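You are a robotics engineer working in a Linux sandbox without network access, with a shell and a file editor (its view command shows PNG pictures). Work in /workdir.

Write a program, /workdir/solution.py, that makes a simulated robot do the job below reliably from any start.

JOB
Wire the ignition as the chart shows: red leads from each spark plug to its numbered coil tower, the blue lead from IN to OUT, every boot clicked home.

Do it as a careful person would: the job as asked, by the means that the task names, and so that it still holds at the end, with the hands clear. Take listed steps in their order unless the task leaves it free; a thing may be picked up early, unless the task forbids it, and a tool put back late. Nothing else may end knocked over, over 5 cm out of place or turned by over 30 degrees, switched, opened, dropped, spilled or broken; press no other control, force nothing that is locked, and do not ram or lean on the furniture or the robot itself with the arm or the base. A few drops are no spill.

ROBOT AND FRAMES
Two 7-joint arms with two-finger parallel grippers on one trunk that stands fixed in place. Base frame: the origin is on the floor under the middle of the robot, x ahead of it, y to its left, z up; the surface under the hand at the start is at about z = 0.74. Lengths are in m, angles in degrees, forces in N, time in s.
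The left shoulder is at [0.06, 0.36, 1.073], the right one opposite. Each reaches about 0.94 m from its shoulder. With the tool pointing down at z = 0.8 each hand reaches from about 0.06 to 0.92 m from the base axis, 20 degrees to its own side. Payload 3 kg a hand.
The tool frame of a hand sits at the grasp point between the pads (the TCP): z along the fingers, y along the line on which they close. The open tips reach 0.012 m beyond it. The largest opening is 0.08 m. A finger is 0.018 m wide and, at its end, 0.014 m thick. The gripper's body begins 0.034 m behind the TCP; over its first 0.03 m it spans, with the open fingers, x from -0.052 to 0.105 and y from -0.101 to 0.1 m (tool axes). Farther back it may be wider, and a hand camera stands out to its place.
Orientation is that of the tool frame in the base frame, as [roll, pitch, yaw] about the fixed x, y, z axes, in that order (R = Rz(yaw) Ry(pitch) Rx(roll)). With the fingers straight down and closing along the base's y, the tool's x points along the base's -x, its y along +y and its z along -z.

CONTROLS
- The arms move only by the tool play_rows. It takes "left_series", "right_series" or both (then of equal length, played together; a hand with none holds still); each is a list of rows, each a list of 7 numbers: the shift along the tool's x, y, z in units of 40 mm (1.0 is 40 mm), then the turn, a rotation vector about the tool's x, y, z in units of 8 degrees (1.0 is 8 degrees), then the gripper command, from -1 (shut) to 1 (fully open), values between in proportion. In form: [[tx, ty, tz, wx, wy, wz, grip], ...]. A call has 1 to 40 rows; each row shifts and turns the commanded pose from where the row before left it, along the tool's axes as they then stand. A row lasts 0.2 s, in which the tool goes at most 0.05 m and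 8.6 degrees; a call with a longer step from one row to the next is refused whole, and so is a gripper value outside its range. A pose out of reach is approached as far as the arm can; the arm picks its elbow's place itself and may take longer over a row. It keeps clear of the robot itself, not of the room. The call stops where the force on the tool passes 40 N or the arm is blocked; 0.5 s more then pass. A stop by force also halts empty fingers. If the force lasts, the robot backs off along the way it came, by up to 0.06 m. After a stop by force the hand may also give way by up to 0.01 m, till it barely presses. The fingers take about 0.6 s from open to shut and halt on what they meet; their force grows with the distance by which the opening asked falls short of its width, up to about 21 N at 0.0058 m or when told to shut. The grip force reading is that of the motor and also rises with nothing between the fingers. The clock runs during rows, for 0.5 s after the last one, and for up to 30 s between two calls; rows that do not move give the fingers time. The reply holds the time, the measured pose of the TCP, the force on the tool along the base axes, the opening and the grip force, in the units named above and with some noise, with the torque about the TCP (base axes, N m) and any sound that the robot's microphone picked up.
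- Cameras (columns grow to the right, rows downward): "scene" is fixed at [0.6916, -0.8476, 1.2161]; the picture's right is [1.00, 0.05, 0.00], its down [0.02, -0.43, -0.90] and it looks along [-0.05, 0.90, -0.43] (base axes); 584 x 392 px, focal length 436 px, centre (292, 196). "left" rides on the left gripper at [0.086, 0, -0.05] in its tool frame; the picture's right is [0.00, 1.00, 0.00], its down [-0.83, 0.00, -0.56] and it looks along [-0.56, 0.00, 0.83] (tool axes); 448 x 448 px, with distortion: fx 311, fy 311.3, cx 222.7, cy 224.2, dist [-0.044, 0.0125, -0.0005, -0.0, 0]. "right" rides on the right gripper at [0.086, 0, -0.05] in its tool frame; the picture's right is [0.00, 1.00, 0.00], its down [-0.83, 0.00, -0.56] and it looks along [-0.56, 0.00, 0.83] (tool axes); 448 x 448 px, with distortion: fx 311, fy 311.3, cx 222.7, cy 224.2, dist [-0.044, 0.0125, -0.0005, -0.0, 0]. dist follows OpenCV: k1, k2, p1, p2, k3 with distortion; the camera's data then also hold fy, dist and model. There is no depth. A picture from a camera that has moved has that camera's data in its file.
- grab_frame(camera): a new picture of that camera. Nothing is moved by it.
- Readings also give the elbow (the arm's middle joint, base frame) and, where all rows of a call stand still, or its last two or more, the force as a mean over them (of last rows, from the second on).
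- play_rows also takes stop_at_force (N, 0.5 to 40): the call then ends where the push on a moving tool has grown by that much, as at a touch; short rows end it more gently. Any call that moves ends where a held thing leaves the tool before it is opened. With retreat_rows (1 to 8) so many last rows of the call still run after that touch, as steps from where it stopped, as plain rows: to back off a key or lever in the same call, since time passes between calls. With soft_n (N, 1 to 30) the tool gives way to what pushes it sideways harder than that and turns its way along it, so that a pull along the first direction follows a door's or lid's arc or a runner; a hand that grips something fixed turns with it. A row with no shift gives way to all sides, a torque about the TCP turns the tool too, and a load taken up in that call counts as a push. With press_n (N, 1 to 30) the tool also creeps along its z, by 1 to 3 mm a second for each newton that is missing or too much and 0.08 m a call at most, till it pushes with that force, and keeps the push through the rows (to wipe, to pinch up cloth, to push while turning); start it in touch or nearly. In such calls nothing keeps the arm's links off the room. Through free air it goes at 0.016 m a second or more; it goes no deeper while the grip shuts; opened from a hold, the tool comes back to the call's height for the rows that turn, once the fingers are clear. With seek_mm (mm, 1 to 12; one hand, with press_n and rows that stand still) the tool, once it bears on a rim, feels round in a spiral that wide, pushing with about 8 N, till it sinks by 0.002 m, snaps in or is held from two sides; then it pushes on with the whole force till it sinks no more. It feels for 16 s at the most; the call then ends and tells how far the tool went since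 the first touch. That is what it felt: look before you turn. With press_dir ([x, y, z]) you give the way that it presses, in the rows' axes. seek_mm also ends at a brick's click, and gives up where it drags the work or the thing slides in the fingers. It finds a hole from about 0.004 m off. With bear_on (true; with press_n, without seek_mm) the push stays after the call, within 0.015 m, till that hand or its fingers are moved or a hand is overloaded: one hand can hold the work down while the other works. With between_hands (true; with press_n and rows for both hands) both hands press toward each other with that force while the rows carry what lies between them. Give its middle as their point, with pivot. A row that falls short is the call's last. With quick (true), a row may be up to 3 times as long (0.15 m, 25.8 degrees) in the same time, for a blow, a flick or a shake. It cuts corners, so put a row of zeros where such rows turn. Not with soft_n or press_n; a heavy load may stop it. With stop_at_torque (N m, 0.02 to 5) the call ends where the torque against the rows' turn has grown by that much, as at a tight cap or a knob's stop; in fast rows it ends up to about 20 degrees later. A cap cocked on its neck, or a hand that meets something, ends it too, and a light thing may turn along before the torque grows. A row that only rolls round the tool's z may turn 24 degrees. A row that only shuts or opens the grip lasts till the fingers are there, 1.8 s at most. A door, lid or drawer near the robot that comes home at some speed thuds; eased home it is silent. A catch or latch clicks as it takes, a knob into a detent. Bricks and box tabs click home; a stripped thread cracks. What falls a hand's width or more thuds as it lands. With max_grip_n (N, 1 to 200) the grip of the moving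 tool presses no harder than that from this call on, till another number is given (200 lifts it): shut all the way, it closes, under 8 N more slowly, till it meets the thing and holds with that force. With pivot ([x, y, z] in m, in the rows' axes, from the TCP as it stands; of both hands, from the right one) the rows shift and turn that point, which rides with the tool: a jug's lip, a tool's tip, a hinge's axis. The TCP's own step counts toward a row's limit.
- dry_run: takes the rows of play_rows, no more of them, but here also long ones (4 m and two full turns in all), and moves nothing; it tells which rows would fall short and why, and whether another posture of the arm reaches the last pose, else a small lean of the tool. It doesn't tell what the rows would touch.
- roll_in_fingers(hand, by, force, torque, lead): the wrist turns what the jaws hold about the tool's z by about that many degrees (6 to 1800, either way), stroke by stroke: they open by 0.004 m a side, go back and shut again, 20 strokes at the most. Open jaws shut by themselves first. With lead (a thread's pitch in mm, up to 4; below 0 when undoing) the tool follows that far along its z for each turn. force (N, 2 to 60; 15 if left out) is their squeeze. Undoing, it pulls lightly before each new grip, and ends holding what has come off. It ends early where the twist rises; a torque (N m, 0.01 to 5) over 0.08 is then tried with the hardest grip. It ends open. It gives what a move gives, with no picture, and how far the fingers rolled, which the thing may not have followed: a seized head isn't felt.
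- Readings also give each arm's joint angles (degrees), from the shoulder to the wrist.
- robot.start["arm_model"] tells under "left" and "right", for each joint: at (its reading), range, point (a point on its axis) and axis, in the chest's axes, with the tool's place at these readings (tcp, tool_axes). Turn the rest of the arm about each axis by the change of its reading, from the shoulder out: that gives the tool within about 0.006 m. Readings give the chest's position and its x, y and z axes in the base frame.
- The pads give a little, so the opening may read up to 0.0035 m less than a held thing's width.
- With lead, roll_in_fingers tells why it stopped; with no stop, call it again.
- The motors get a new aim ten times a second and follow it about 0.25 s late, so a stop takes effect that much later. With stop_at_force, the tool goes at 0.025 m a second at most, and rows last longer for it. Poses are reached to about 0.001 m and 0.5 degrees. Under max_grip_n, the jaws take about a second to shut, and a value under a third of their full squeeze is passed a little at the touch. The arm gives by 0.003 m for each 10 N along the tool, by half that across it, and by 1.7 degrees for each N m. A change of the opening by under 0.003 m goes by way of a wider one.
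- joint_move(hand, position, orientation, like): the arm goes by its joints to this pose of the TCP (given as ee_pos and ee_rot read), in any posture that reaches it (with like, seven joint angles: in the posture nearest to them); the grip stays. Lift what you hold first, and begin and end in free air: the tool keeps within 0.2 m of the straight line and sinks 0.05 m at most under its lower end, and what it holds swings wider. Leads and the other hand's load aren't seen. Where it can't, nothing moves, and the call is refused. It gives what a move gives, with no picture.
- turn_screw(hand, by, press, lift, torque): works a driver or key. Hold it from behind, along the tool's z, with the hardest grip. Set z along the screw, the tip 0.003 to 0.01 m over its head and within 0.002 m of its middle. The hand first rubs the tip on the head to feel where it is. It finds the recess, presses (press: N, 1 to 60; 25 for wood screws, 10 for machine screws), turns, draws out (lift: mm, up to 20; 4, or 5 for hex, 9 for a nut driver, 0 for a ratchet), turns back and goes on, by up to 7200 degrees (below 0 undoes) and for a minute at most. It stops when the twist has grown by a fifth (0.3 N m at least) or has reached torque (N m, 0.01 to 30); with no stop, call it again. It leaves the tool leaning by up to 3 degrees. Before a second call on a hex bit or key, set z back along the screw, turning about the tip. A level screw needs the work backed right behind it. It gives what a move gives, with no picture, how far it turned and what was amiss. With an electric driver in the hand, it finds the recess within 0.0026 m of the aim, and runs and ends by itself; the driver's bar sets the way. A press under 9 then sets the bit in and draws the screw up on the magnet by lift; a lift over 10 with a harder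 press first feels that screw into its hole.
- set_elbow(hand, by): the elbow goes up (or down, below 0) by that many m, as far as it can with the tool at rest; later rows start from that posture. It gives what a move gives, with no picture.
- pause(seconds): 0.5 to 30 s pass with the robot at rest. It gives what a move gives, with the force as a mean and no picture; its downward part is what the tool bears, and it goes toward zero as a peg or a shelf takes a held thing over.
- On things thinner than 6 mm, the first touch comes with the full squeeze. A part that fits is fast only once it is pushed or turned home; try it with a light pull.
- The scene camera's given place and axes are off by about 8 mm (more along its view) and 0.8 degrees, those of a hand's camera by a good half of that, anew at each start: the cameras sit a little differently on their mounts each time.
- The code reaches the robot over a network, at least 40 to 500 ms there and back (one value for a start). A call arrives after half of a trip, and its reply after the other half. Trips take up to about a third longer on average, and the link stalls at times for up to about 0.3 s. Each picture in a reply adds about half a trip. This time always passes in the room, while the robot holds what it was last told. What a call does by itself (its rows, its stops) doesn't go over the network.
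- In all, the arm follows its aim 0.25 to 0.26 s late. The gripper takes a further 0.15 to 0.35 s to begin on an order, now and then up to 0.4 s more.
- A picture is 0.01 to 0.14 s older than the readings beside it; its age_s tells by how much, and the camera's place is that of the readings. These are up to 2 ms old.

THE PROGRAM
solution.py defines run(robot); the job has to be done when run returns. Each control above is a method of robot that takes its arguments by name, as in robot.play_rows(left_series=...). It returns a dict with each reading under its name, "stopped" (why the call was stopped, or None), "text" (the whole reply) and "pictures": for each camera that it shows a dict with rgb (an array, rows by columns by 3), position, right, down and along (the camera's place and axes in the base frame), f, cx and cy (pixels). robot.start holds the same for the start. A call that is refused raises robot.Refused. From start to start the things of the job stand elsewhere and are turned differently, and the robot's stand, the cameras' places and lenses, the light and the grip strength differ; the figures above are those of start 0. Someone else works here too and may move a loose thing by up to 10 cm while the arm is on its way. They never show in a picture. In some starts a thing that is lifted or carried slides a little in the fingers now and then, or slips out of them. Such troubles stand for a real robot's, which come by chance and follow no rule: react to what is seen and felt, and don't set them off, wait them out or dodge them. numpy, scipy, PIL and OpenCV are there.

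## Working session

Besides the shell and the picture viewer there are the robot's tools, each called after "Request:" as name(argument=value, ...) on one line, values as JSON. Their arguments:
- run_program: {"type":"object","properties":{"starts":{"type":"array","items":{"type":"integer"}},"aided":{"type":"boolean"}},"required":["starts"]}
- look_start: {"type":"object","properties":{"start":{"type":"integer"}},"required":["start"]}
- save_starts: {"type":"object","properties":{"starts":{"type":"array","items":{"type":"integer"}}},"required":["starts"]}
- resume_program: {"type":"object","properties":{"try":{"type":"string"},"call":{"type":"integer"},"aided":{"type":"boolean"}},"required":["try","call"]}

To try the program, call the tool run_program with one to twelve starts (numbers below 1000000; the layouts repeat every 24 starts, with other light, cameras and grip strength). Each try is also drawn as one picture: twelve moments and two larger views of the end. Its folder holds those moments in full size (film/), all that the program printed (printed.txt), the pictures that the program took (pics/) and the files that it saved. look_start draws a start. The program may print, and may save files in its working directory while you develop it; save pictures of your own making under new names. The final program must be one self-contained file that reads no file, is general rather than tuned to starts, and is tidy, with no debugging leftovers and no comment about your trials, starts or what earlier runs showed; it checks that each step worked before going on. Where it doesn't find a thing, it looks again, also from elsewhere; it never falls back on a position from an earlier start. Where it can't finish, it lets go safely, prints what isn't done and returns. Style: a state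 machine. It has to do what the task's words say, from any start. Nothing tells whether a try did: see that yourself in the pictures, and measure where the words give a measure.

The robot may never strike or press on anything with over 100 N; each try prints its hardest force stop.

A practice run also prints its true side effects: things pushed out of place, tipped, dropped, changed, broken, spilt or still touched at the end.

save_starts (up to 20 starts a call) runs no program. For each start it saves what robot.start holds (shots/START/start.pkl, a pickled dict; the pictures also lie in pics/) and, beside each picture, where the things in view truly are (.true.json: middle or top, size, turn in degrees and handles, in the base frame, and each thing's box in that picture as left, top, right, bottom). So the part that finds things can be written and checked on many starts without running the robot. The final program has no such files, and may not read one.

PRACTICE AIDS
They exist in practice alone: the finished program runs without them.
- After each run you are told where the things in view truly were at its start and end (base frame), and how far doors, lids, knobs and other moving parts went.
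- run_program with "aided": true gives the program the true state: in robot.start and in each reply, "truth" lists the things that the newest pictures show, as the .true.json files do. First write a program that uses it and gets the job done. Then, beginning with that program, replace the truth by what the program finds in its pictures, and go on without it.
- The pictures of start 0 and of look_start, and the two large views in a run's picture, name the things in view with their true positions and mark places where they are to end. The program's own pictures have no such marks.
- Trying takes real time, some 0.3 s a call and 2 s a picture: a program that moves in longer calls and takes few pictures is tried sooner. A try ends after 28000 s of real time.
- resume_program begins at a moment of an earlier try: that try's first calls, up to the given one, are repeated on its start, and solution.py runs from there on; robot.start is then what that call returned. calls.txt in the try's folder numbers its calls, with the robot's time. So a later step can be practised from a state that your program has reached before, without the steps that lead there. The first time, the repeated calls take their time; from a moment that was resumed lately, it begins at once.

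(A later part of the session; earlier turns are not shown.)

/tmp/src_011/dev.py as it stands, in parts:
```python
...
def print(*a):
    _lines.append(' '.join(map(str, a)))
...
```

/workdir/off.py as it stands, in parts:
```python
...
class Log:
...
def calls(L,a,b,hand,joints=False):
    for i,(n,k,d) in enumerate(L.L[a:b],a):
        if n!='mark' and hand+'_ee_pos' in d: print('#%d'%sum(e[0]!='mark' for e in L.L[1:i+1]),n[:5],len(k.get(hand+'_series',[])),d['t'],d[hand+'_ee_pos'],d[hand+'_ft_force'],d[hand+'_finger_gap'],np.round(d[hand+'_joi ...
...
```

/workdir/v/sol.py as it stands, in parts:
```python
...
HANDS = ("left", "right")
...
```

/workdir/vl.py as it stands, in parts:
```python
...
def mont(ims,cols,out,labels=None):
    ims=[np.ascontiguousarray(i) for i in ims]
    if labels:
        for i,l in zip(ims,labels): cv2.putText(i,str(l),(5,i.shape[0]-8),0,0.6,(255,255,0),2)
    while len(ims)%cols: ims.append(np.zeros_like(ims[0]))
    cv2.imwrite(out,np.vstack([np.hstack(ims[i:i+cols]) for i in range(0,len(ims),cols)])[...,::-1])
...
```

```bash
cd /workdir && cat src/g_job.py off.py vm.py ed.py; cat runs/012_*/say.txt
```

```text
# ----------------------------------------------------------------------------- the job

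CLEAR_Z = TABLE_Z + 0.17
HOVER = 0.06
STAND_OFF = HOME + 0.028  # the mouth is then clear of the post's tip
MOST_MOVES = 70


class State(Enum):
    FIND_BOARD = auto()
    SURVEY = auto()
    PLAN = auto()
    APPROACH = auto()
    GRASP = auto()
    PULL_OFF = auto()
    LAY_DOWN = auto()
    INSPECT = auto()
    INSERT = auto()
    PUSH = auto()
    TUG = auto()
    PUSH_FROM_BEHIND = auto()
    LET_GO = auto()
    FINISH = auto()
    DONE = auto()


class Job:
    """One method for each state; each returns the next state."""

    def __init__(self, robot):
        self.rig = Rig(robot)
        self.board = None
        self.leads = []
        self.filled, self.clicked = set(), set()
        self.tried = []  # where the fingers have been since the last click
        self.vain_looks = 0
        self.focus = None  # the pair of posts in work, and where its lead was last held
        self.laid_out = False
        self.moves_made = 0
        self.move = None
        self.held = None  # the boot between the fingers, in the tool's frame
        self.misses = 0

    def park(self, hand):
        pose = pose_at([0.47, 0.46 * SIDE[hand], 1.02])
        if self.rig.miss(hand, pose) > 0.01:
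            self.rig.swing(hand, pose)

    def look_at(self, hand, target, distance, yaw, tilt):
        self.rig.move(hand, pose_looking_at(target, distance, yaw * SIDE[hand], tilt), rest=2)
        return self.rig.look(hand)

    def look_again(self, state):
        self.vain_looks += 1
        return state if self.vain_looks < 5 else State.FINISH

    def find_board(self):
        """Read the numerals on both blocks, and fit the board and the cameras' mounts to them."""
        MARK('board')
        views, rows, farther = [], {}, 0.015 * self.vain_looks
        for hand, posts in (("right", TOWERS), ("left", PLUGS)):
            self.park(OTHER[hand])
            for x, y in product((0.83, 0.73), (0.12, 0.22, 0.0)):
                views.append(self.look_at(hand, np.array([x, y * SIDE[hand], BLOCK_TOP_Z]), 0.26 + farther, 0, 0))
                rows[hand] = find_row(views[-1], posts)
                if rows[hand]:
                    break
            else:
                return self.look_again(State.FIND_BOARD)
            middle = np.mean([numeral.point for numeral in rows[hand]], axis=0) - [0.012, 0, 0]
            views += [self.look_at(hand, middle, distance + farther, yaw, tilt)
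                      for distance, yaw, tilt in ((0.23, -40, 12), (0.21, 0, 30), (0.23, 35, 14))]
        self.board = board_from_rows(rows["left"], rows["right"])
        if not (self.board and calibrate(self.board, list(self.rig.cameras.values()), views)):
            for camera in self.rig.cameras.values():
                camera.correct(np.zeros(6))
            return self.look_again(State.FIND_BOARD)
        self.vain_looks = 0
        MARK('calibrated', CALIBRATED(self))
        return State.SURVEY

    def survey(self):
        """Look over the table with both hands' cameras: which posts are filled, and how do the leads lie?"""
        MARK('survey')
        rig, board = self.rig, self.board
        aside = 0.03 * (-1) ** self.vain_looks * min(self.vain_looks, 2)
        stations = [{hand: pose_looking_at(board.to_base([-0.155, y + aside - 0.48 * (hand == "right"), TABLE_Z]),
                                           0.38, board.yaw, tilt + 3 * self.vain_looks) for hand in HANDS}
                    for y, tilt in ((0.17, -22), (0.05, 4), (-0.07, -22), (-0.19, 4))]
        if rig.tcp("left")[1] + rig.tcp("right")[1] < 0:
            stations.reverse()
        if self.move:
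            rig.swing(self.move.hand, stations[0][self.move.hand])
        shots = []
        for station in stations:
            rig.opening = dict.fromkeys(HANDS, 0.08)
            rig.move_both({hand: [pose] for hand, pose in station.items()}, rest=2)
            shots += [Colours(rig.look(hand), board) for hand in HANDS]
        self.filled = {post for post in range(len(POST_Y)) if is_filled(board, shots, post)}
        if rig.sounds.count("pop") > len(self.clicked - self.filled):
            self.clicked.clear()  # some boot came loose but still sits on its post
        self.clicked &= self.filled
        SAY('  heard', rig.sounds)
        rig.sounds.clear()
        self.leads = [lead for colour in LEAD_COUNT for lead in find_leads(board, shots, colour, self.filled)]
        MARK('leads', LEADS(self.leads))
        return State.PLAN

    def choose_move(self):
        planner = Planner(self.board, self.leads, self.tried)
        for lead in self.leads:
            for end in lead.ends:
                if end.post in self.filled - self.clicked:
                    grasp = planner.seated_grasp(lead, end)
                    return replace(grasp, post=end.post, goal=grasp.pose)
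        for lead, posts in planner.assignments(self.focus):
            pair = tuple(sorted(posts.values()))
            self.laid_out &= bool(self.focus) and self.focus[0] == pair
            move = planner.next_move(lead, posts, self.laid_out)
            if move:
                self.focus = (pair, move.pose[:3])
                return move
        return None

    def plan(self):
        if len(self.clicked) == len(POST_Y) or self.moves_made >= MOST_MOVES:
            return State.FINISH
        self.move = self.choose_move()
        MARK('move', MOVE(self.move))
        if not self.move:
            self.tried.clear()
            return self.look_again(State.SURVEY)
        self.moves_made += 1
        self.vain_looks = self.misses = 0
        self.tried.append(self.move.pose[:3])
        return State.APPROACH

    def approach(self):
        """Hover over the grasp and see that the thing is still there."""
        rig, move = self.rig, self.move
        self.park(OTHER[move.hand])
        rig.opening[move.hand] = move.opening
        hover = shifted(move.pose, HOVER * UP)
        if not (rig.swing(move.hand, lifted(hover, CLEAR_Z)) and rig.move(move.hand, hover, step=0.03, rest=2)):
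            return self.setback("no way there")
        if move.boot and move.boot.post is not None:
            return State.GRASP
        MARK('hover')
        shot = Colours(rig.look(move.hand), self.board)
        if move.boot:
            boot = search_boot([shot], move.boot, [0.002, 0.002, 0.0, 5.0, 0.0], 6)
            shift, turn, seen = boot.middle - move.boot.middle, wrap(boot.yaw - move.boot.yaw), boot.score > 0.45
        else:
            (shift, seen), turn = cable_shift(shot, move.lead, move.pose), 0.0
        SAY('  hover', np.round(shift * 1e3, 1), round(turn), seen, move.boot and round(boot.score, 2))
        if not seen or np.linalg.norm(shift) > 0.009 or abs(turn) > 15:
            return self.setback("not where it was")
        across = heading(move.pose[3] + 90)
        move.pose = move.pose + pose_at(across * (shift @ across), turn)
        return State.GRASP

    def setback(self, reason):
        print(f"{self.move.hand} hand, {self.move.lead.colour} lead: {reason}; looking again")
        return State.LET_GO

    def holding(self):
        gap = self.rig.gap(self.move.hand)
        return 0.0145 < gap < 0.02 if self.move.boot else 0.0015 < gap < 0.01

    def grasp(self):
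        rig, move = self.rig, self.move
        rig.move(move.hand, move.pose, step=0.005, rest=1, stop_at_force=6)
        SAY('  down', np.round((rig.pose(move.hand) - move.pose) * [1e3, 1e3, 1e3, 1, 1, 1], 1), rig.force(move.hand))
        if rig.tcp(move.hand)[2] > move.pose[2] + 0.0035:
            return self.setback("something is in the fingers' way")
        rig.set_opening(move.hand, 0.015 if move.boot else 0.004, 0.0)
        SAY('  gap', rig.gap(move.hand), rig.reading[move.hand + '_grasp_force'], rig.force(move.hand))
        if not self.holding():
            return self.setback("missed")
        seated = move.boot and move.boot.post is not None
        if move.post is None:
            return State.PULL_OFF if seated else State.LAY_DOWN
        axes = rig.tool_axes(move.hand)
        self.held = Boot(move.boot.colour, (move.boot.middle - rig.tcp(move.hand)) @ axes * [1, 0, 1],
                         unit(move.boot.axis @ axes * [1, 0, 1]))
        return State.PUSH if seated else State.INSPECT

    def pull_off(self):
        """Take a boot off a post where it doesn't belong."""
        move = self.move
        move.pose = shifted(move.pose, -0.04 * heading(self.board.yaw))
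        pulled = self.rig.move(move.hand, move.pose, step=0.003, stop_at_force=25)
        return State.LAY_DOWN if pulled and self.holding() else self.setback("it didn't come off")

    def lay_down(self):
        rig, move = self.rig, self.move
        carried = rig.move(move.hand, *move.route(), shifted(move.goal, 0.035 * UP), step=0.025)
        if not self.holding():
            return self.setback("it slipped out")
        here = rig.aim[move.hand]
        rig.move(move.hand, pose_at([*here[:2], move.goal[2]], *here[3:]), step=0.005, stop_at_force=4)
        SAY('  laid', carried, np.round((rig.tcp(move.hand) - move.goal[:3]) * 1e3))
        self.focus, self.laid_out = (self.focus[0], rig.tcp(move.hand)), self.laid_out or bool(move.boot)
        return State.LET_GO if carried else self.setback("it caught on something")

    def put_back(self, reason):
        move = self.move
        print(f"{move.hand} hand, {move.lead.colour} lead: {reason}; putting it back")
        move.pose, move.goal = self.rig.aim[move.hand], shifted(move.pose, 0.002 * UP)
        return State.LAY_DOWN

    def facing_post(self, distance, tilt=None):
        """The pose that holds the boot's mouth in line with its post, its middle so far from the board."""
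        pose = pose_at(np.zeros(3), self.move.goal[3], self.move.goal[4] if tilt is None else tilt)
        socket = self.held.middle + 0.018 * self.held.axis
        return shifted(pose, self.board.before_post(self.move.post, distance - 0.018) - axes_of(pose) @ socket)

    def distance_left(self):
        """How far the held boot is from home."""
        return (self.facing_post(HOME)[:3] - self.rig.tcp(self.move.hand)) @ heading(self.board.yaw)

    def inspect(self):
        """Hold the boot up before its post, where the other hand's camera sees how it sits in the fingers."""
        rig, move, board = self.rig, self.move, self.board
        hand, facing = move.hand, -np.sign(self.held.axis[0])
        place = board.to_base([-0.135, np.clip(POST_Y[move.post], -0.47, -0.02), CARRY_Z + 0.01])
        upright = pose_at(place, *move.goal[3:5])
        rig.move(hand, lifted(rig.aim[hand], CARRY_Z), upright, step=0.025)
        if not self.holding():
            return self.setback("it slipped out")
        watch = pose_looking_at(place, 0.29, board.yaw + 90 * SIDE[hand], 20)
        aside = shifted(watch, [-0.08, -0.2 * SIDE[hand], 0.0])
        rig.move_both({hand: [pose_at(place, *move.goal[3:5], -28 * SIDE[hand] * facing)],
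                       OTHER[hand]: [aside, watch]}, rest=2)
        MARK('inspect', (hand, BOOT(self.held), rig.tcp(hand), rig.tool_axes(hand)))
        seen = boot_in_fingers(Colours(rig.look(OTHER[hand]), board), rig.tcp(hand), rig.tool_axes(hand), self.held)
        HELD(self, seen)
        rig.move_both({hand: [upright], OTHER[hand]: [aside]})
        if not self.holding():
            return self.setback("it slipped out")
        if seen.score > 0.5:
            self.held = seen
        leans = [lean for lean in range(5, 28)
                 if reach_cost(hand, self.facing_post(HOME - 0.005, facing * lean)) < np.inf]
        lean = min(leans, key=lambda value: abs(value - self.held.pitch), default=np.inf)
        if abs(lean - self.held.pitch) > 10 or self.held.middle @ self.held.axis < -0.009:
            return self.put_back("it sits askew in the fingers")
        move.goal[4] = facing * lean
        return State.INSERT

    def insert(self):
        rig, hand = self.rig, self.move.hand
        before = self.facing_post(STAND_OFF)
        rig.move(hand, lifted(self.facing_post(STAND_OFF + 0.01), CARRY_Z - 0.015), before, step=0.02, rest=2)
        SAY('  pre', np.round((rig.pose(hand) - before) * [1e3, 1e3, 1e3, 1, 1, 1], 1))
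        rig.settle_at(hand, before)
        SAY('  pre', np.round((rig.pose(hand) - before) * [1e3, 1e3, 1e3, 1, 1, 1], 1))
        if not self.holding():
            return self.setback("it slipped out")
        rig.move(hand, self.facing_post(HOME), step=0.002, stop_at_force=6)
        SAY('  in', round(self.distance_left() * 1e3, 1), rig.force(hand), rig.sounds)
        if self.distance_left() < 0.009 or "snap" in rig.sounds:
            return State.PUSH
        rig.move(hand, self.facing_post(STAND_OFF + 0.01), step=0.008)
        self.misses += 1
        return State.INSPECT if self.misses < 3 else self.put_back("it doesn't find the post")

    def push(self):
        rig, hand = self.rig, self.move.hand
        if "snap" not in rig.sounds:
            rig.move(hand, self.facing_post(HOME - 0.010), step=0.001, stop_at_force=24)
            SAY('  push', round(self.distance_left() * 1e3, 1), rig.force(hand), rig.sounds)
            rig.move(hand, rig.pose(hand), step=0.004)
        return self.home() if "snap" in rig.sounds else State.TUG

    def home(self):
        self.clicked.add(self.move.post)
        self.tried.clear()
        return State.LET_GO

    def tug(self):
        """No click was heard: a light pull tells whether the boot is fast."""
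        rig, hand = self.rig, self.move.hand
        start = rig.aim[hand]
        gave = rig.move(hand, shifted(start, -0.007 * heading(self.board.yaw)), step=0.0004, stop_at_force=4.5)
        SAY('  tug', gave, np.round((rig.tcp(hand) - start[:3]) * 1e3, 1), rig.force(hand), rig.sounds)
        if not gave and "pop" not in rig.sounds and self.holding():
            return self.home()
        rig.move(hand, start, step=0.002, stop_at_force=10)
        return State.PUSH_FROM_BEHIND

    def push_from_behind(self):
        """With the fingers shut round the cable, push on the boot's end."""
        rig, move = self.rig, self.move
        rig.set_opening(move.hand, 0.026)
        behind = pose_at(self.board.before_post(move.post, HOME + 0.038), *rig.aim[move.hand][3:5])
        rig.move(move.hand, behind, step=0.01)
        rig.set_opening(move.hand, 0.0)
        SAY('  behind', rig.gap(move.hand), rig.force(move.hand))
        rig.move(move.hand, shifted(behind, 0.02 * heading(self.board.yaw)), step=0.001, stop_at_force=28)
        SAY('  push2', np.round((rig.tcp(move.hand) - behind[:3]) * 1e3, 1), rig.gap(move.hand), rig.force(move.hand), rig.sounds)
        rig.move(move.hand, rig.pose(move.hand), step=0.004)
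        return self.home() if "snap" in rig.sounds else self.setback("no click")

    def let_go(self):
        rig, hand = self.rig, self.move.hand
        here = rig.aim[hand]
        if rig.opening[hand] == 0.0:
< truncated lines 311-364 >
...d(s,tag): return [g for g in s.groups if g.tag==tag]
def cal7(run):
    L=Log(run); vl=L.views(L.tagged('calleft')[0]); vr=L.views(L.tagged('calright')[0])
    b=board_from_rows(find_row(vl[0],PLUGS),find_row(vr[0],TOWERS))
    L.calviews=vl+vr+L.views(L.tagged('survey')[0])
    ok=calibrate(b,[L.cams[h] for h in HANDS],L.calviews); L.board=b
    return L,ok
def load7(run):
    L=Log(run); x,y,yaw,t,c=pickle.load(open(run+'/cal.pkl','rb')); L.board=Board(x,y,yaw,t)
    for h,k in zip(HANDS,c): L.cams[h].correct(k)
    return L
def mosaic(V,board,leads=(),s=1e-3,label=''):
    o=np.array([0.85,board.y+0.36,0.745]); grid=(o,-heading(90)*s,-heading(0)*s,(int(1.2/s),int(0.42/s)))
    T=0;W=1e-9
    for v in V:
        j,i=np.meshgrid(np.arange(grid[3][0]),np.arange(grid[3][1])); d=np.hypot(o[0]-i*s-v.eye[0],o[1]-j*s-v.eye[1])
        w=(v.on_plane(v.camera.free_of_fingers(v.gap).astype(np.float32),*grid)>0.99)*np.exp(-d/0.02)*1e9
        T=T+v.on_plane(v.rgb,*grid)*w[...,None]; W=W+w[...,None]
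    im=np.ascontiguousarray((T/W).astype(np.uint8))
    px=lambda P:np.round(np.stack([(o[1]-P[...,1])/s,(o[0]-P[...,0])/s],-1)).astype(np.int32)
    for k,l in enumerate(leads):
        c=[(0,255,0),(0,255,255),(255,255,0),(255,0,255),(255,255,255)][k%5]
        cv2.polylines(im,[px(l.path)],False,c,1)
        for e in l.ends: cv2.arrowedLine(im,tuple(map(int,px(e.tail))),tuple(map(int,px(e.middle+e.axis*0.024))),c if e.score else (255,128,0),1,tipLength=0.25)
    cv2.putText(im,label,(5,im.shape[0]-8),0,0.6,(255,255,0),2)
    return im
def err(boot,truth):
    if not truth: return ''
    t=min(truth.values(),key=lambda t:np.linalg.norm(boot.middle-t['centre']))
    return '%s %.0f %.0f'%(np.round((boot.middle-t['centre'])*1e3,1),wrap(boot.yaw-t['yaw']-90),boot.pitch-(t['tilt']-90))
def fmt(p): return '(%.3f %.3f %.3f y%.0f t%.0f)'%tuple(p[:5])
def descr(m):
    if m is None: return 'None'
    return '%s %s %s %s op%.0f c%.1f -> %s h%.2f'%(m.hand,m.lead.colour,'PLUG%d'%m.post if m.post is not None else 'lay' if m.boot else 'drag',fmt(m.pose),m.opening*1e3,m.cost,fmt(m.goal),m.height)
def draw_move(im,board,pose,goal,hand,s=1e-3):
    o=np.array([0.85,board.y+0.36]); px=lambda P:(int((o[1]-P[1])/s),int((o[0]-P[0])/s))
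    c=(0,0,0) if hand=='left' else (120,0,160)
    cv2.arrowedLine(im,px(pose),px(goal),c,1,tipLength=0.05)
    for p in (pose,goal):
        a=heading(p[3]+90)*0.02; cv2.line(im,px(p[:3]-a),px(p[:3]+a),c,2); cv2.line(im,px(p),px(p[:3]-heading(p[3])*0.02),c,2)
def calls(L,a,b,hand,joints=False):
    for i,(n,k,d) in enumerate(L.L[a:b],a):
        if n!='mark' and hand+'_ee_pos' in d: print('#%d'%sum(e[0]!='mark' for e in L.L[1:i+1]),n[:5],len(k.get(hand+'_series',[])),d['t'],d[hand+'_ee_pos'],d[hand+'_ft_force'],d[hand+'_finger_gap'],np.round(d[hand+'_joint angles']) if joints else '',(d['stopped'] or '')[:70],d.get('heard') or '',[e[:130] for e in d['extra'] if e and not e.startswith(('stopped','heard'))] or '')
def draw_shape(im,board,P,s,c=(0,90,255)):
    q=np.round(np.stack([(board.y+0.36-P.imag)/s,(0.85-P.real)/s],-1)).astype(np.int32)
    for p in q: cv2.circle(im,tuple(map(int,p)),1,c,-1)
    cv2.polylines(im,[q[:2],q[-2:]],False,c,1)
"""vm.py run i j k run i ...: chosen survey mosaics"""
from vs import *
ims=[]
for a in sys.argv[1:]:
    if '_' in a: L=Log(a); S=surveys(L); run=a.split('start')[1]; continue
    r=[int(x) for x in a.split('-')]
    for i in range(r[0],min(r[-1]+1,len(S))):
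        s=S[i]; sc=0.0025
        im=mosaic(L.views(s.g),L.board,s.leads,s=sc,label='%s:%d %s'%(run,i,s.move['kind'] if s.move else ''))
        if s.move: draw_move(im,L.board,s.move['pose'],s.move['goal'],s.move['hand'],s=sc)
        if s.move and s.move.get('pred') is not None: draw_shape(im,L.board,s.move['pred'],sc)
        ims.append(im)
mont(ims,3,'v/a.png')
def sub(f,a,b,n=1):
    f='/workdir/src/'+f; s=open(f).read(); assert s.count(a)>=1,(f,a); open(f,'w').write(s.replace(a,b) if n==0 else s.replace(a,b,n))
def between(f,a,b,new):
    f='/workdir/src/'+f; s=open(f).read(); i=s.index(a); k=s.index(b,i) if b else len(s); open(f,'w').write(s[:i]+new+s[k:])
  heard []
S0 t=39 #32 r[0.95,0.91]c15 r[0.99,0.90]c15 r[0.98,0.89]c16 r[0.94,0.88]c16 b[0.98,0.93]c16
> left red hoist (0.613 -0.126 0.752 y-2 t0) op20 c0.0 -> (0.560 -0.120 0.755 y-11 t0)
  hover [0.  0.2 0. ] 0 True None
  down [ 0.4 -0.7  0.4  0.1 -0.1  0.1] [ 0.3  0.2 -0.2]
  gap 0.0073 6.5 [-0.1  1.   0.4]
  up 0.1 [183. -39.  16. -19.] [187.  37.  15. -18.]
  up 0.15 [156. -43.  21. -35.] [161.  40.  20. -33.]
  up 0.2 [107. -49.  25. -55.] [115.  40.  24. -51.]
  up 0.27 [ 35. -47.  66. -81.] [ 24.  17.  57. -82.]
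  over [ 27. -44.  64. -84.] [ 23.  38.  55. -84.]
  heard []
S1 t=102 #66 r[0.98,0.92]c15 r[0.96,0.92]c15 r[1.00,0.90]c16 r[0.96,0.91]c18 b[0.97,0.92]c16
  RESULT [98. 43.  7.] [ 139. -105.  -22.] was [204.  36.  -1.] [202. -36.  -2.]
> left red hoist (0.751 0.346 0.752 y-42 t0) op20 c2.9 -> (0.560 0.450 0.755 y41 t0)
  hover [0.1 0.2 0. ] 0 True None
  down [-0.4 -0.1  0.7 -0.2 -0.  -0.1] [ 0.5 -0.9 -0.5]
  gap 0.0063 4.6 [ 1.  -0.5 -0.4]
  up 0.1 [172.  11.  18. -23.] [ 27. -37.   9.   0.]
  up 0.15 [142.  23.  23. -45.] [148. -56.  17. -23.]
  up 0.2 [ 75.  50.  32. -73.] [113. -41.  22. -40.]
  up 0.27 [ 60.  55.  99. -76.] [ -8.  14.  39. -79.]
  over [ 64.  62. 102. -72.] [ -3.  10.  39. -80.]
  heard []
S2 t=160 #100 r[0.93,0.89]c14 r[0.96,0.94]c14 r[0.97,0.88]c16 r[0.98,0.95]c17 b[0.98,0.94]c17
  RESULT [162.  62.  46.] [152. 105.  31.] was [189. -62.   0.] [188.  10.   1.]
> right blue hoist (0.687 -0.350 0.752 y33 t0) op20 c1.3 -> (0.560 -0.450 0.755 y-47 t0)
  hover [-0.2  0.4  0. ] 0 True None
  down [-0.  -0.3  0.3 -0.1 -0.3  0. ] [-0.7 -0.4  1.1]
  gap 0.0052 2.6 [-0.1 -1.  -0.2]
  up 0.1 [124. -27.  20. -29.] [121.  44.  16. -17.]
  up 0.15 [ 76. -45.  25. -63.] [ 87.  41.  22. -40.]
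  up 0.2 [ 18. -44.  58. -83.] [  6.  35.  31. -84.]
  up 0.27 [ 29. -44. 128. -82.] [  9.  37. 101. -83.]
  over [ 16. -51. 129. -80.] [-24.  28. 100. -83.]
  heard ['thud']
S3 t=222 #134 r[0.92,0.87]c14 r[0.95,0.94]c14 r[0.99,0.93]c18 r[0.90,0.85]c19 b[0.93,0.85]c12
  RESULT [102.  -8. -59.] [135. -57.  -7.] was [142.  41.  -7.] [148. -19.  -3.]
> left red hoist (0.535 -0.229 0.752 y27 t0) op20 c0.9 -> (0.720 0.050 0.755 y1 t0)
  hover [ 0.2 -0.3  0. ] 0 True None
  down [-0.9  0.1  0.8 -0.  -0.1  0. ] [-0.2  0.   0. ]
  gap 0.0065 5.2 [ 0.1  0.3 -0.1]
  up 0.1 [182. -30.  14. -15.] [185.  41.  15. -16.]
  up 0.15 [157. -29.  20. -33.] [160.  40.  20. -32.]
  up 0.2 [107. -32.  25. -56.] [111.  40.  24. -53.]
  up 0.27 [ 40.  18.  63. -78.] [ 33. -39.  65. -82.]
  over [ 27. -40.  64. -83.] [ 30.  25.  61. -81.]
  heard []
S4 t=279 #168 r[0.94,0.86]c14 r[0.92,0.87]c14 r[0.97,0.95]c15 r[0.98,0.91]c17 b[0.60,0.00]c26
  RESULT [199.  28.  -6.] [196. -46.  -2.] was [200. -28.   2.] [202.  40.   1.]
> right red hoist (0.730 0.118 0.754 y21 t14) op20 c1.6 -> (0.700 -0.500 0.755 y18 t14)
  hover [-0.2  0.4  0. ] 0 True None
  down [-0.2 -0.5  0.3  0.1 -0.1 -0. ] [-0.2 -0.3  0.3]
  gap 0.0067 7.0 [ 0.2  0.9 -0.3]
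  up 0.1 [183.  38.  15. -15.] [186. -40.  14. -14.]
  up 0.15 [158.  44.  20. -32.] [164. -37.  20. -31.]
  up 0.2 [119. -35.  24. -52.] [112.  49.  24. -51.]
  up 0.27 [ 12.  35.  55. -86.] [ -8. -52.  58. -80.]
  over [ -1. -35.  57. -86.] [ -9.  33.  55. -86.]
  heard []
S5 t=342 #202 r[0.95,0.88]c13 r[0.93,0.89]c14 r[0.99,0.86]c16 r[0.90,0.86]c20 b[0.67,0.00]c22
  RESULT [199. -48.  -5.] [196.  43.  -2.] was [199.  37.  -3.] [205. -37.  -2.]
> left red hoist (0.552 0.422 0.752 y-76 t0) op20 c0.3 -> (0.580 0.100 0.755 y-30 t0)
  hover [0.1 0.  0. ] 0 True None
  down [-0.1 -0.3  1.  -0.1 -0.2  0. ] [-0.5  0.3  0.7]
  gap 0.0061 6.0 [ 0.1  0.2 -0.4]
  up 0.1 [171. -35.  15. -14.] [191.  18.  13. -11.]
  up 0.15 [146. -44.  20. -31.] [165.  17.  19. -28.]
  up 0.2 [117.  16.  24. -51.] [ 98. -51.  25. -53.]
  up 0.27 [ 35.  31.  62. -82.] [ 12. -11.  61. -80.]
  over [-25.  49.  65. -79.] [-52. -16.  64. -75.]
  heard ['thud', 'thud', 'thud']
S6 t=402 #236 r[0.94,0.87]c13 r[1.00,0.90]c17 r[0.90,0.86]c20 b[0.86,0.68]c15
  RESULT [-216. -209. -177.] [-226. -135. -172.] was [193. -21.  12.] [207.  21.  -3.]
  heard []
S0 t=46 #32 r[1.00,0.93]c14 r[0.98,0.97]c14 r[1.00,0.92]c14 r[0.68,0.00]c24 b[0.98,0.96]c12
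> right red hoist (0.613 -0.206 0.752 y39 t0) op20 c3.0 -> (0.560 -0.120 0.755 y38 t0)
  hover [-0.7  0.9  0. ] 0 True None
  down [-0.   0.2  0.6 -0.2  0.   0.1] [ 0.4 -0.2  1. ]
  gap 0.0068 6.4 [0.7 1.1 0.8]
  up 0.1 [168. -11.  17. -21.] [166.  63.  12.  -9.]
  up 0.15 [137. -23.  22. -39.] [140.  55.  17. -20.]
  up 0.2 [ 78. -46.  35. -72.] [103.  34.  22. -40.]
  up 0.27 [ 68. -52. 104. -73.] [ -0. -16.  44. -76.]
  over [ 73. -48. 104. -73.] [ 13.  11.  44. -79.]
  heard []
S1 t=115 #66 r[0.98,0.95]c14 r[0.94,0.93]c14 r[0.98,0.89]c16 r[0.66,0.00]c23 b[0.99,0.96]c12
  RESULT [178. -62. -14.] [184.  -4. -27.] was [191.  61.  -1.] [188. -10.  -2.]
NO MOVE
> right blue hoist (0.665 -0.399 0.752 y-39 t0) op20 c0.2 -> (0.560 -0.450 0.755 y-73 t0)
  hover [0.2 0.3 0. ] 0 True None
  down [-0.4 -0.2  0.3  0.   0.1 -0. ] [ 0.3 -0.7  0.7]
  gap 0.004 23.2 [ 1.3  0.1 -0.4]
  up 0.1 [127.  39.  18. -24.] [126. -41.  18. -24.]
  up 0.15 [ 88.  42.  24. -52.] [ 85. -48.  24. -52.]
  up 0.2 [ 40.  32.  48. -77.] [ 32. -53.  48. -78.]
  up 0.27 [-25.  38. 115. -76.] [-32. -37. 115. -75.]
  over [ 19.  32. 114. -86.] [ 19. -46. 115. -84.]
  heard []
S2 t=176 #100 r[0.96,0.94]c13 r[0.99,0.97]c14 r[0.99,0.97]c16 r[0.69,0.00]c23 b[0.99,0.97]c11
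  RESULT [144.  45.  -1.] [142. -44.   1.] was [150. -36.  -0.] [148.  36.   1.]
> left red hoist (0.668 -0.129 0.754 y-22 t14) op20 c0.7 -> (0.720 0.050 0.755 y-5 t14)
  hover [-0.2 -0.6  0. ] 0 True None
  down [ 0.1  1.1  0.3  0.2 -0.1 -0.2] [ 0.2  0.  -0.5]
  gap 0.0056 21.9 [ 0.5 -0.3  0.2]
  up 0.1 [183. -34.  15. -15.] [183.  35.  15. -16.]
  up 0.15 [159. -35.  20. -31.] [160.  37.  20. -32.]
  up 0.2 [113.  36.  24. -54.] [113. -37.  24. -52.]
  up 0.27 [ 62.  21.  68. -74.] [ 54. -42.  65. -75.]
  over [ 39.  33.  62. -82.] [ 33. -36.  60. -82.]
  heard []
S3 t=235 #134 r[0.94,0.93]c13 r[0.93,0.78]c14 r[0.66,0.58]c17 r[0.77,0.00]c18 b[1.00,0.96]c11
  RESULT [-304. -147. -171.] [-309.  -63. -176.] was [202. -33.   1.] [202.  33.  -1.]
> right red hoist (0.640 0.155 0.754 y6 t14) op20 c0.6 -> (0.700 -0.500 0.755 y9 t14)
  hover [-0.   0.3  0. ] 0 True None
  down [ 0.1 -0.3  0.3 -0.2 -0.1 -0.1] [ 0.2 -0.3  0.6]
  gap 0.007 5.8 [-0.2  0.7 -0.2]
  up 0.1 [344.  84. 146. -56.] [352. 151. 130. -54.]
  up 0.15 [344.  83. 146. -56.] [352. 151. 130. -54.]
  up 0.2 [345.  83. 146. -56.] [353. 150. 130. -54.]
  up 0.27 [345.  83. 146. -56.] [353. 150. 130. -54.]
  over [-28.  40.  59. -79.] [-26. -24.  55. -80.]
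  heard []
S4 t=304 #168 r[0.95,0.90]c14 r[0.74,0.60]c15 r[0.87,0.78]c19 r[0.81,0.00]c20 b[0.76,0.00]c20
  RESULT [ 17. -19. -96.] [139.  -3. -81.] was [205.  42.   2.] [200. -42.  -3.]
> left red hoist (0.783 0.579 0.752 y3 t0) op20 c2.9 -> (0.580 0.100 0.755 y-160 t0)
  hover [0. 0. 0.] 0 False None
left hand, red lead: not where it was; looking again
  heard []
S5 t=338 #187 r[0.94,0.92]c13 r[0.75,0.64]c14 r[0.45,0.00]c19 r[0.76,0.00]c20 b[0.99,0.75]c11
  RESULT [ 142. -196.  -91.] [ 118. -201.  -71.] was [183.  -7.  -4.] [136.  -2.  -6.]
  heard []
S0 t=41 #32 r[0.92,0.90]c14 r[0.95,0.83]c15 r[0.93,0.91]c18 r[0.93,0.91]c18 b[0.88,0.87]c17
> right red hoist (0.764 -0.138 0.754 y15 t14) op20 c1.1 -> (0.560 -0.120 0.755 y-22 t14)
  hover [-0.3  1.1  0. ] 0 True None
  down [ 0.6  0.2  0.4 -0.1 -0.1  0.1] [-0.5 -0.5  0.7]
  gap 0.0056 26.9 [0.6 0.7 0.6]
  up 0.1 [183.  41.  16. -18.] [180. -43.  15. -15.]
  up 0.15 [154.  48.  21. -36.] [153. -51.  20. -32.]
  up 0.2 [106.  57.  25. -58.] [108. -56.  24. -52.]
  up 0.27 [ 15.  51.  66. -86.] [-31.  81.  76. -50.]
  over [  7.  55.  64. -85.] [  1.   9.  44. -80.]
  heard ['thud', 'thud']
S1 t=100 #66 r[0.96,0.92]c13 r[0.96,0.84]c14 r[0.93,0.91]c17 b[0.88,0.87]c17
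  RESULT [-229.  -74.  177.] [-233. -145.  177.] was [202. -36.   1.] [201.  36.   1.]
> left red hoist (0.696 0.408 0.752 y-13 t0) op20 c0.4 -> (0.560 0.450 0.755 y89 t0)
  hover [-0.3 -1.3  0. ] 0 True None
  down [ 0.   0.4  0.2  0.1 -0.  -0.2] [-0.6 -0.1  0.8]
  gap 0.0061 6.6 [0.3 0.2 0.4]
  up 0.1 [176. -40.  15. -17.] [ 43. -43.   9.   0.]
  up 0.15 [155.  28.  20. -33.] [145. -47.  21. -34.]
  up 0.2 [105.  18.  25. -55.] [ 82. -57.  25. -60.]
  up 0.27 [ 35. -58.  79. -75.] [ 25.  36.  65. -82.]
  over [-38. -55.  78. -82.] [-30.  13.  66. -79.]
  heard ['thud', 'thud', 'thud', 'thud']
S2 t=161 #100 r[0.98,0.96]c14 r[0.92,0.89]c18 b[0.88,0.86]c17
  RESULT [ 13. -83.  94.] [ 88. -77.  94.] was [202. -36.   3.] [198.  36.   4.]
> right blue hoist (0.726 -0.352 0.752 y-10 t0) op20 c0.2 -> (0.560 -0.450 0.755 y-73 t0)
  hover [0.2 0.9 0. ] 0 True None
  down [0.3 1.1 0.2 0.1 0.2 0.1] [0.4 0.  2. ]
  gap 0.0035 32.7 [1.3 0.6 2.4]
  up 0.1 [125.  42.  19. -27.] [128. -39.  17. -23.]
  up 0.15 [ 84.  40.  25. -55.] [ 91. -44.  24. -49.]
  up 0.2 [-13.  50.  49. -79.] [-18. -32.  39. -81.]
  up 0.27 [-24.  45. 121. -77.] [-30. -37. 113. -76.]
  over [-16.  50. 120. -79.] [-22.  35.   9.   0.]
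  heard []
S3 t=218 #134 r[0.97,0.95]c14 r[0.93,0.76]c18 b[0.96,0.79]c12
  RESULT [140.  60.  12.] [143. -41.  14.] was [150. -36.   1.] [148.  36.   2.]
> right red hoist (0.669 -0.182 0.752 y-19 t0) op20 c0.9 -> (0.720 0.050 0.755 y-0 t0)
  hover [0.2 0.6 0. ] 0 True None
  down [-0.2 -0.9  0.3 -0.1  0.1 -0. ] [0.7 0.8 0.4]
  gap 0.0059 10.6 [-0.4 -0.2  0.5]
  up 0.1 [139.  58.  16. -19.] [184. -36.  15. -17.]
  up 0.15 [155.  38.  20. -33.] [158. -39.  20. -33.]
  up 0.2 [107.  36.  25. -57.] [109. -40.  25. -55.]
  up 0.27 [ 12.  51.  65. -85.] [ 13. -53.  63. -83.]
  over [-37.  42.  66. -77.] [-37. -41.  65. -77.]
  heard []
S4 t=274 #168 r[0.97,0.95]c14 b[0.90,0.76]c12
  RESULT [-317. -147. -176.] [-324.  -72. -177.] was [200. -35.   0.] [201.  35.   2.]
> right red hoist (0.630 0.168 0.754 y12 t14) op20 c0.6 -> (0.700 -0.500 0.755 y17 t14)
  hover [-0.1  0.6  0. ] 0 False None
right hand, red lead: not where it was; looking again
  heard []
S5 t=303 #187 r[0.97,0.95]c14 b[0.91,0.83]c12
  RESULT [  73.  -22. -102.] [195. -51. -90.] was [204.  38.  -1.] [203. -38.  -2.]
> left red hoist (0.630 0.168 0.752 y11 t0) op20 c0.1 -> (0.580 0.100 0.755 y-5 t0)
  hover [-0.   0.1  0. ] 0 True None
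  down [ 0.3 -0.7  0.6 -0.1 -0.2  0.1] [-1.2 -0.2  0.5]
  gap 0.0067 8.0 [0.2 0.2 1. ]
  up 0.1 [184. -40.  16. -19.] [185.  40.  15. -18.]
  up 0.15 [158. -43.  21. -35.] [159.  43.  20. -32.]
  up 0.2 [107. -48.  25. -56.] [112.  45.  24. -51.]
  up 0.27 [ 14. -30.  61. -87.] [ 11.  16.  54. -83.]
  over [-11. -45.  63. -83.] [-23.  34.  55. -82.]
  heard ['thud', 'thud']
S6 t=355 #221 r[0.42,0.00]c49 b[0.94,0.93]c12
  RESULT [ -99. -132.  -99.] [-75.  16.  81.] was [204.  38.  -1.] [203. -38.  -2.]
```

```bash
cd /workdir && sed -n 305,335p src/g_job.py; head -30 off.py; cat vs.py; ls runs/012_start15 runs/012_start15/film; ls runs/012_start15/pics | head -20
```

```text
        return self.home() if "snap" in rig.sounds else self.setback("no click")

    def let_go(self):
        rig, hand = self.rig, self.move.hand
        here = rig.aim[hand]
        if rig.opening[hand] == 0.0:
            between_posts = self.board.to_local(here[:3])[0] > -0.08
            rig.set_opening(hand, min(rig.gap(hand) + 0.004, 0.028), 0.032 if between_posts else 0.048)
        rig.move(hand, shifted(here, 0.03 * UP), step=0.012)
        rig.move(hand, lifted(here, CLEAR_Z))
        return State.SURVEY

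    def finish(self):
        for hand in sorted(HANDS, key=lambda name: -SIDE[name] * self.rig.tcp(name)[1]):
            self.park(hand)
        names = [f"spark plug {number} to tower {number}" for number in range(1, 5)] + ["IN to OUT"]
        pairs = self.board.pairs() if self.board else [(None,)] * len(names)
        open_jobs = [name for name, pair in zip(names, pairs) if not self.clicked.issuperset(pair)]
        print("Not done: " + ", ".join(open_jobs) if open_jobs else "All five leads are wired and clicked home.")
        SAY('END filled', sorted(self.filled), 'clicked', sorted(self.clicked), 'moves', self.moves_made)
        return State.DONE


def run(robot):
    job, state = Job(robot), State.FIND_BOARD
    while state is not State.DONE:
        state = getattr(job, state.name.lower())()
"""offline helpers"""
import pickle,glob,sys,time,types
src=''.join(open(f).read() for f in sorted(glob.glob('/workdir/src/[a-w]_*.py')))
open('/workdir/v/sol.py','w').write(src); sys.path.insert(0,'/workdir/v')
import sol
from sol import *
from vl import mont
np.set_printoptions(precision=4,suppress=True,linewidth=200)
def dec(p): return dict(p,rgb=cv2.imdecode(np.frombuffer(p['rgb'],np.uint8),1)[...,::-1])
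class Log:
    def __init__(s,run):
        s.L=pickle.load(open((run if '/' in run else '/workdir/runs/'+run)+'/log.pkl','rb')); s.cams={}; s.groups=[]; r=None; s.board=None
        cur=None
        for i,(name,k,d) in enumerate(s.L):
            if name=='mark':
                cur=types.SimpleNamespace(tag=k,data=d,shots=[],truth={},i=i,t=r['t'],call=sum(1 for e in s.L[1:i] if e[0]!='mark')); s.groups.append(cur)
                if k=='calibrated':
                    s.board=Board(*d['board'])
                    for h in HANDS: s.cams[h].correct(d[h])
                continue
            if 'left_ee_pos' in d: r=d
            for h in HANDS:
                if h in d['pictures']:
                    R=Rotation.from_euler('xyz',r[h+'_ee_rot'],degrees=True).as_matrix()
                    if h not in s.cams: s.cams[h]=Camera(dec(d['pictures'][h]),R)
                    if cur: cur.shots.append((h,d['pictures'][h],np.array(r[h+'_ee_pos']),R,r[h+'_finger_gap']))
            if cur and d.get('truth') and d['pictures']:
                for t in d['truth']:
                    if 'boot' in t['name']:
                        for k2 in [k2 for k2 in cur.truth if np.linalg.norm(np.subtract(k2,t['centre']))<0.004]: del cur.truth[k2]
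"""vs.py run first last: survey mosaics with moves"""
from off import *
def leads_of(data):
    return [Lead(tuple(Boot(*e) for e in ends),p,c) for ends,p,c,m in data]
def surveys(L):
    out=[]
    for g in L.groups:
        if g.tag=='survey': out.append(types.SimpleNamespace(g=g,leads=[],move=None))
        elif g.tag=='leads': out[-1].leads=leads_of(g.data)
        elif g.tag=='move' and out[-1].move is None: out[-1].move=g.data
    return out
if __name__=='__main__':
    L=Log(sys.argv[1]); S=surveys(L); ims=[]
    a,b=(int(sys.argv[2]),int(sys.argv[3])) if len(sys.argv)>2 else (0,99)
    sc=0.002 if min(b,len(S))-a>3 else 0.0014
    for i,s in list(enumerate(S))[a:b+1]:
        im=mosaic(L.views(s.g),L.board,s.leads,s=sc,label='%d %s'%(i,s.move['kind'] if s.move else ''))
        if s.move: draw_move(im,L.board,s.move['pose'],s.move['goal'],s.move['hand'],s=sc)
        ims.append(im)
    mont(ims,2,'v/a.png')
runs/012_start15:
calls.txt
film
film.png
log.pkl
pics
printed.txt
say.txt
solution.py

runs/012_start15/film:
00_0s.png
01_26s.png
02_75s.png
03_85s.png
04_106s.png
05_138s.png
06_166s.png
07_198s.png
08_209s.png
09_263s.png
10_294s.png
11_339s.png
000_left.json
000_left.png
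000_right.json
000_right.png
000_scene.json
000_scene.png
001_left.json
001_left.png
002_right.json
002_right.png
006_right.json
006_right.png
008_right.json
008_right.png
011_right.json
011_right.png
013_right.json
013_right.png
017_left.json
017_left.png
```

```bash
cd /workdir && python - <<'E'
from off import *
L=Log('012_start15')
for g in L.groups: print(g.tag,g.i,g.call,g.t, end=' | ')
print()
gs=[g for g in L.groups if g.tag=='move']
calls(L,gs[3].i,gs[4].i,'left')
E
ls runs/012_start15/pics | grep png | tr '\n' ' ' | sed 's/.png//g'; cat vl.py | head -20
```

```text
board 3 2 0.0 | calibrated 22 20 32.2 | survey 23 20 32.2 | leads 36 32 46.0 | move 37 32 46.0 | hover 41 35 64.5 | survey 60 53 100.6 | leads 74 66 114.8 | move 75 66 114.8 | move 76 66 114.8 | hover 80 69 129.8 | survey 99 87 160.9 | leads 113 100 175.7 | move 114 100 175.7 | hover 118 103 189.8 | survey 137 121 221.2 | leads 151 134 234.7 | move 152 134 234.7 | hover 156 137 249.8 | survey 175 155 288.9 | leads 189 168 303.6 | move 190 168 303.6 | hover 194 171 320.3 | survey 198 174 323.5 | leads 212 187 338.1 | 
#101 joint 0 184.6 [0.5255, 0.0157, 0.995] [-0.1, -0.1, -0.6] 0.0801    
#102 joint 0 187.4 [0.6678, -0.1282, 0.9098] [0.1, -0.2, 0.0] 0.0801    
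#103 play_ 8 189.8 [0.6683, -0.1291, 0.8144] [1.1, 0.0, 0.2] 0.0201    
#105 play_ 16 194.0 [0.6677, -0.1284, 0.7542] [0.2, 0.0, -0.5] 0.0201    
#106 play_ 2 195.6 [0.6677, -0.1285, 0.7543] [0.5, -0.3, 0.2] 0.0056    
#107 play_ 9 198.1 [0.6681, -0.1285, 0.8405] [0.1, 0.6, -0.7] 0.0056    
#109 play_ 7 200.7 [0.6676, -0.1284, 0.8901] [-1.3, 0.0, -0.5] 0.0056    
#111 play_ 7 203.2 [0.6675, -0.1283, 0.94] [-0.4, -0.1, 0.1] 0.0056    
#113 play_ 8 206.0 [0.6673, -0.1283, 1.0094] [0.0, 0.2, 0.8] 0.0056    
#115 play_ 8 208.7 [0.72, -0.0688, 1.0102] [0.4, 0.0, -0.3] 0.0056    
#117 play_ 16 213.0 [0.7198, 0.0511, 0.78] [-0.2, -1.3, 1.2] 0.0055    
#118 play_ 8 215.4 [0.7202, 0.0513, 0.7553] [-0.3, 0.5, 0.3] 0.0055    
#119 play_ 2 217.6 [0.72, 0.0512, 0.755] [-0.1, 1.0, 0.5] 0.0483    
#120 play_ 5 219.4 [0.7198, 0.0514, 0.7855] [-0.1, 1.0, -1.0] 0.0483    
#121 play_ 5 221.2 [0.7198, 0.051, 0.9092] [-1.3, 0.4, -0.2] 0.0483    
#122 joint 0 223.7 [0.5248, 0.0168, 0.9949] [-0.2, 0.5, -0.4] 0.0483    
#123 play_ 4 225.2 [0.5258, 0.0156, 0.9949] [-0.7, -1.7, -0.1] 0.0802    
#126 play_ 8 228.5 [0.6518, 0.1368, 1.0323] [-0.1, 0.2, 0.4] 0.0802    
#129 play_ 8 231.6 [0.5261, 0.2551, 0.9944] [0.6, 0.4, -0.3] 0.0802    
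#132 play_ 8 234.7 [0.652, 0.3758, 1.0318] [0.1, -0.6, -1.5] 0.0802    
000_left 000_right 000_scene 001_left 002_right 006_right 008_right 011_right 013_right 017_left 020_left 022_left 025_left 027_left 028_right 031_left 032_right 034_left 035_right 038_left 039_right 044_right 050_scene 052_scene 054_scene 056_scene 058_scene 068_left 069_right 072_left 073_right 075_left 077_right 079_left 080_right 085_right 090_scene 092_scene 094_scene 096_scene 098_scene 108_left 109_right 111_left 112_right 114_left 115_right 118_left 119_right 124_left 129_scene 131_scene 133_scene 135_scene 137_scene 146_left 147_right 149_left 150_right 152_left 153_right 156_left 157_right 162_right 167_scene 169_scene 171_scene 173_scene 175_scene 184_left 185_right 187_left 188_right 190_left 191_right 193_left 194_right 199_left 204_left 205_right 207_left 208_right 211_left 212_right 214_left 215_right import pickle,sys,numpy as np,cv2
def mont(ims,cols,out,labels=None):
    ims=[np.ascontiguousarray(i) for i in ims]
    if labels:
        for i,l in zip(ims,labels): cv2.putText(i,str(l),(5,i.shape[0]-8),0,0.6,(255,255,0),2)
    while len(ims)%cols: ims.append(np.zeros_like(ims[0]))
    cv2.imwrite(out,np.vstack([np.hstack(ims[i:i+cols]) for i in range(0,len(ims),cols)])[...,::-1])
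if __name__=='__main__':
    L=pickle.load(open(sys.argv[1]+'/log.pkl','rb'))
    ims=[];lab=[]
    for tag,r in L:
        if r.get('pictures') and tag!='start' and (len(sys.argv)<3 or any(tag.startswith(a) for a in sys.argv[2:])):
            for c,p in r['pictures'].items():
                im=p['rgb']
                if c=='scene': im=cv2.resize(im,(448,300)); im=np.vstack([im,np.zeros((148,448,3),np.uint8)])
                else: im=im[::-1,::-1]
                ims.append(im);lab.append(tag)
    mont(ims,4,'v/a.png',lab)
```

```bash
cd /workdir && python - <<'E'
from off import *
P='runs/012_start15/pics/'
ims=[cv2.imread(P+n+'.png')[...,::-1] for n in ['137_scene','146_left','149_left','167_scene','184_left','185_right']]
ims=[cv2.resize(i,(584,448)) if i.shape[1]>500 else np.hstack([i,np.zeros((448,136,3),np.uint8)]) for i in ims]
mont(ims,3,'v/a.png')
E
```

```text
(no output)
```

View /workdir/v/a.png

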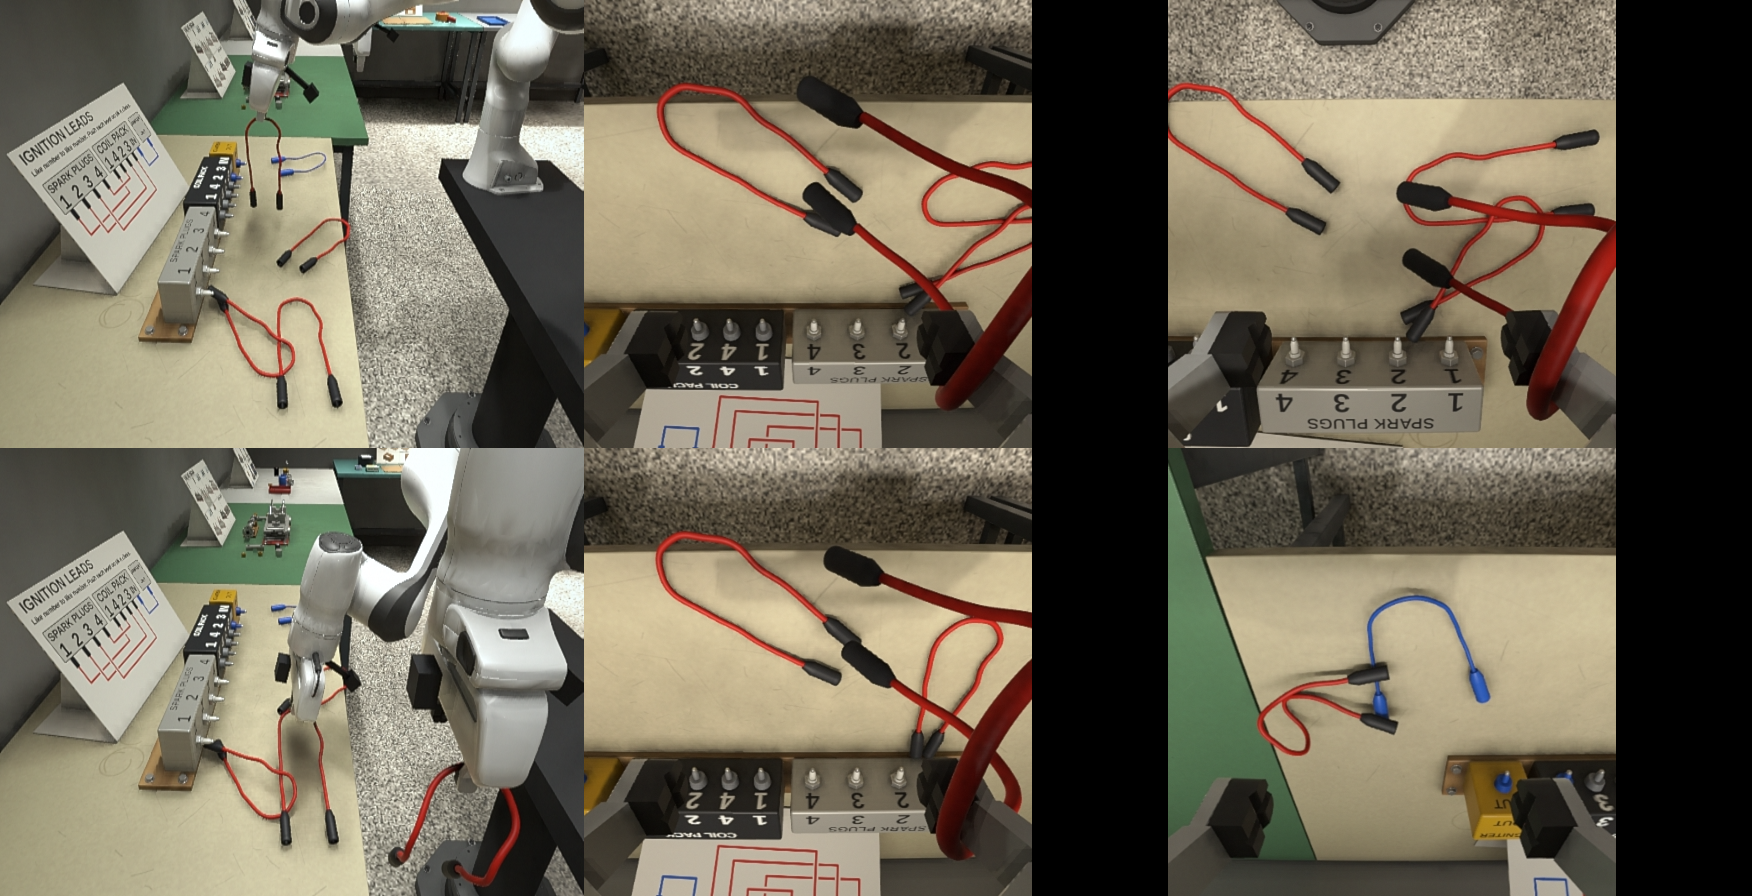

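```bash
cd /workdir && python - <<'E'
from off import *
for r in ['012_start2','012_start13']:
    L=Log(r)
    for i,(n,k,d) in enumerate(L.L):
        if n!='mark' and d.get('heard'):
            h='left' if 'left_series' in k or k.get('hand')=='left' else 'right'
            print(r,n,d['t'],d['heard'],[(d.get(h+'_ee_pos'),d.get(h+'_finger_gap')) for h in HANDS])
E
python vm.py 011_start2 14-21 011_start4 17-23
```

```text
012_start2 play_rows 85.5 thud [([0.4705, 0.4603, 1.0203], 0.0803), ([0.5596, -0.1206, 0.7889], 0.0476)]
012_start2 play_rows 87.1 thud [([0.4703, 0.4603, 1.0204], 0.0803), ([0.5585, -0.1204, 0.9084], 0.0476)]
012_start2 joint_move 151.0 thud, thud, thud, thud [([0.5254, 0.0669, 0.9954], 0.048), ([0.4699, -0.46, 1.0201], 0.0795)]
012_start2 play_rows 347.5 thud, thud [([0.5256, 0.0658, 0.9951], 0.0797), ([0.5257, -0.4138, 0.9959], 0.0799)]
012_start13 play_rows 188.7 thud [([0.4698, 0.4598, 1.0201], 0.0797), ([0.6871, -0.3499, 0.8403], 0.0036)]
012_start13 joint_move 393.4 thud, thud, thud [([0.5241, 0.0658, 0.9955], 0.0473), ([0.4701, -0.46, 1.0203], 0.0802)]
```

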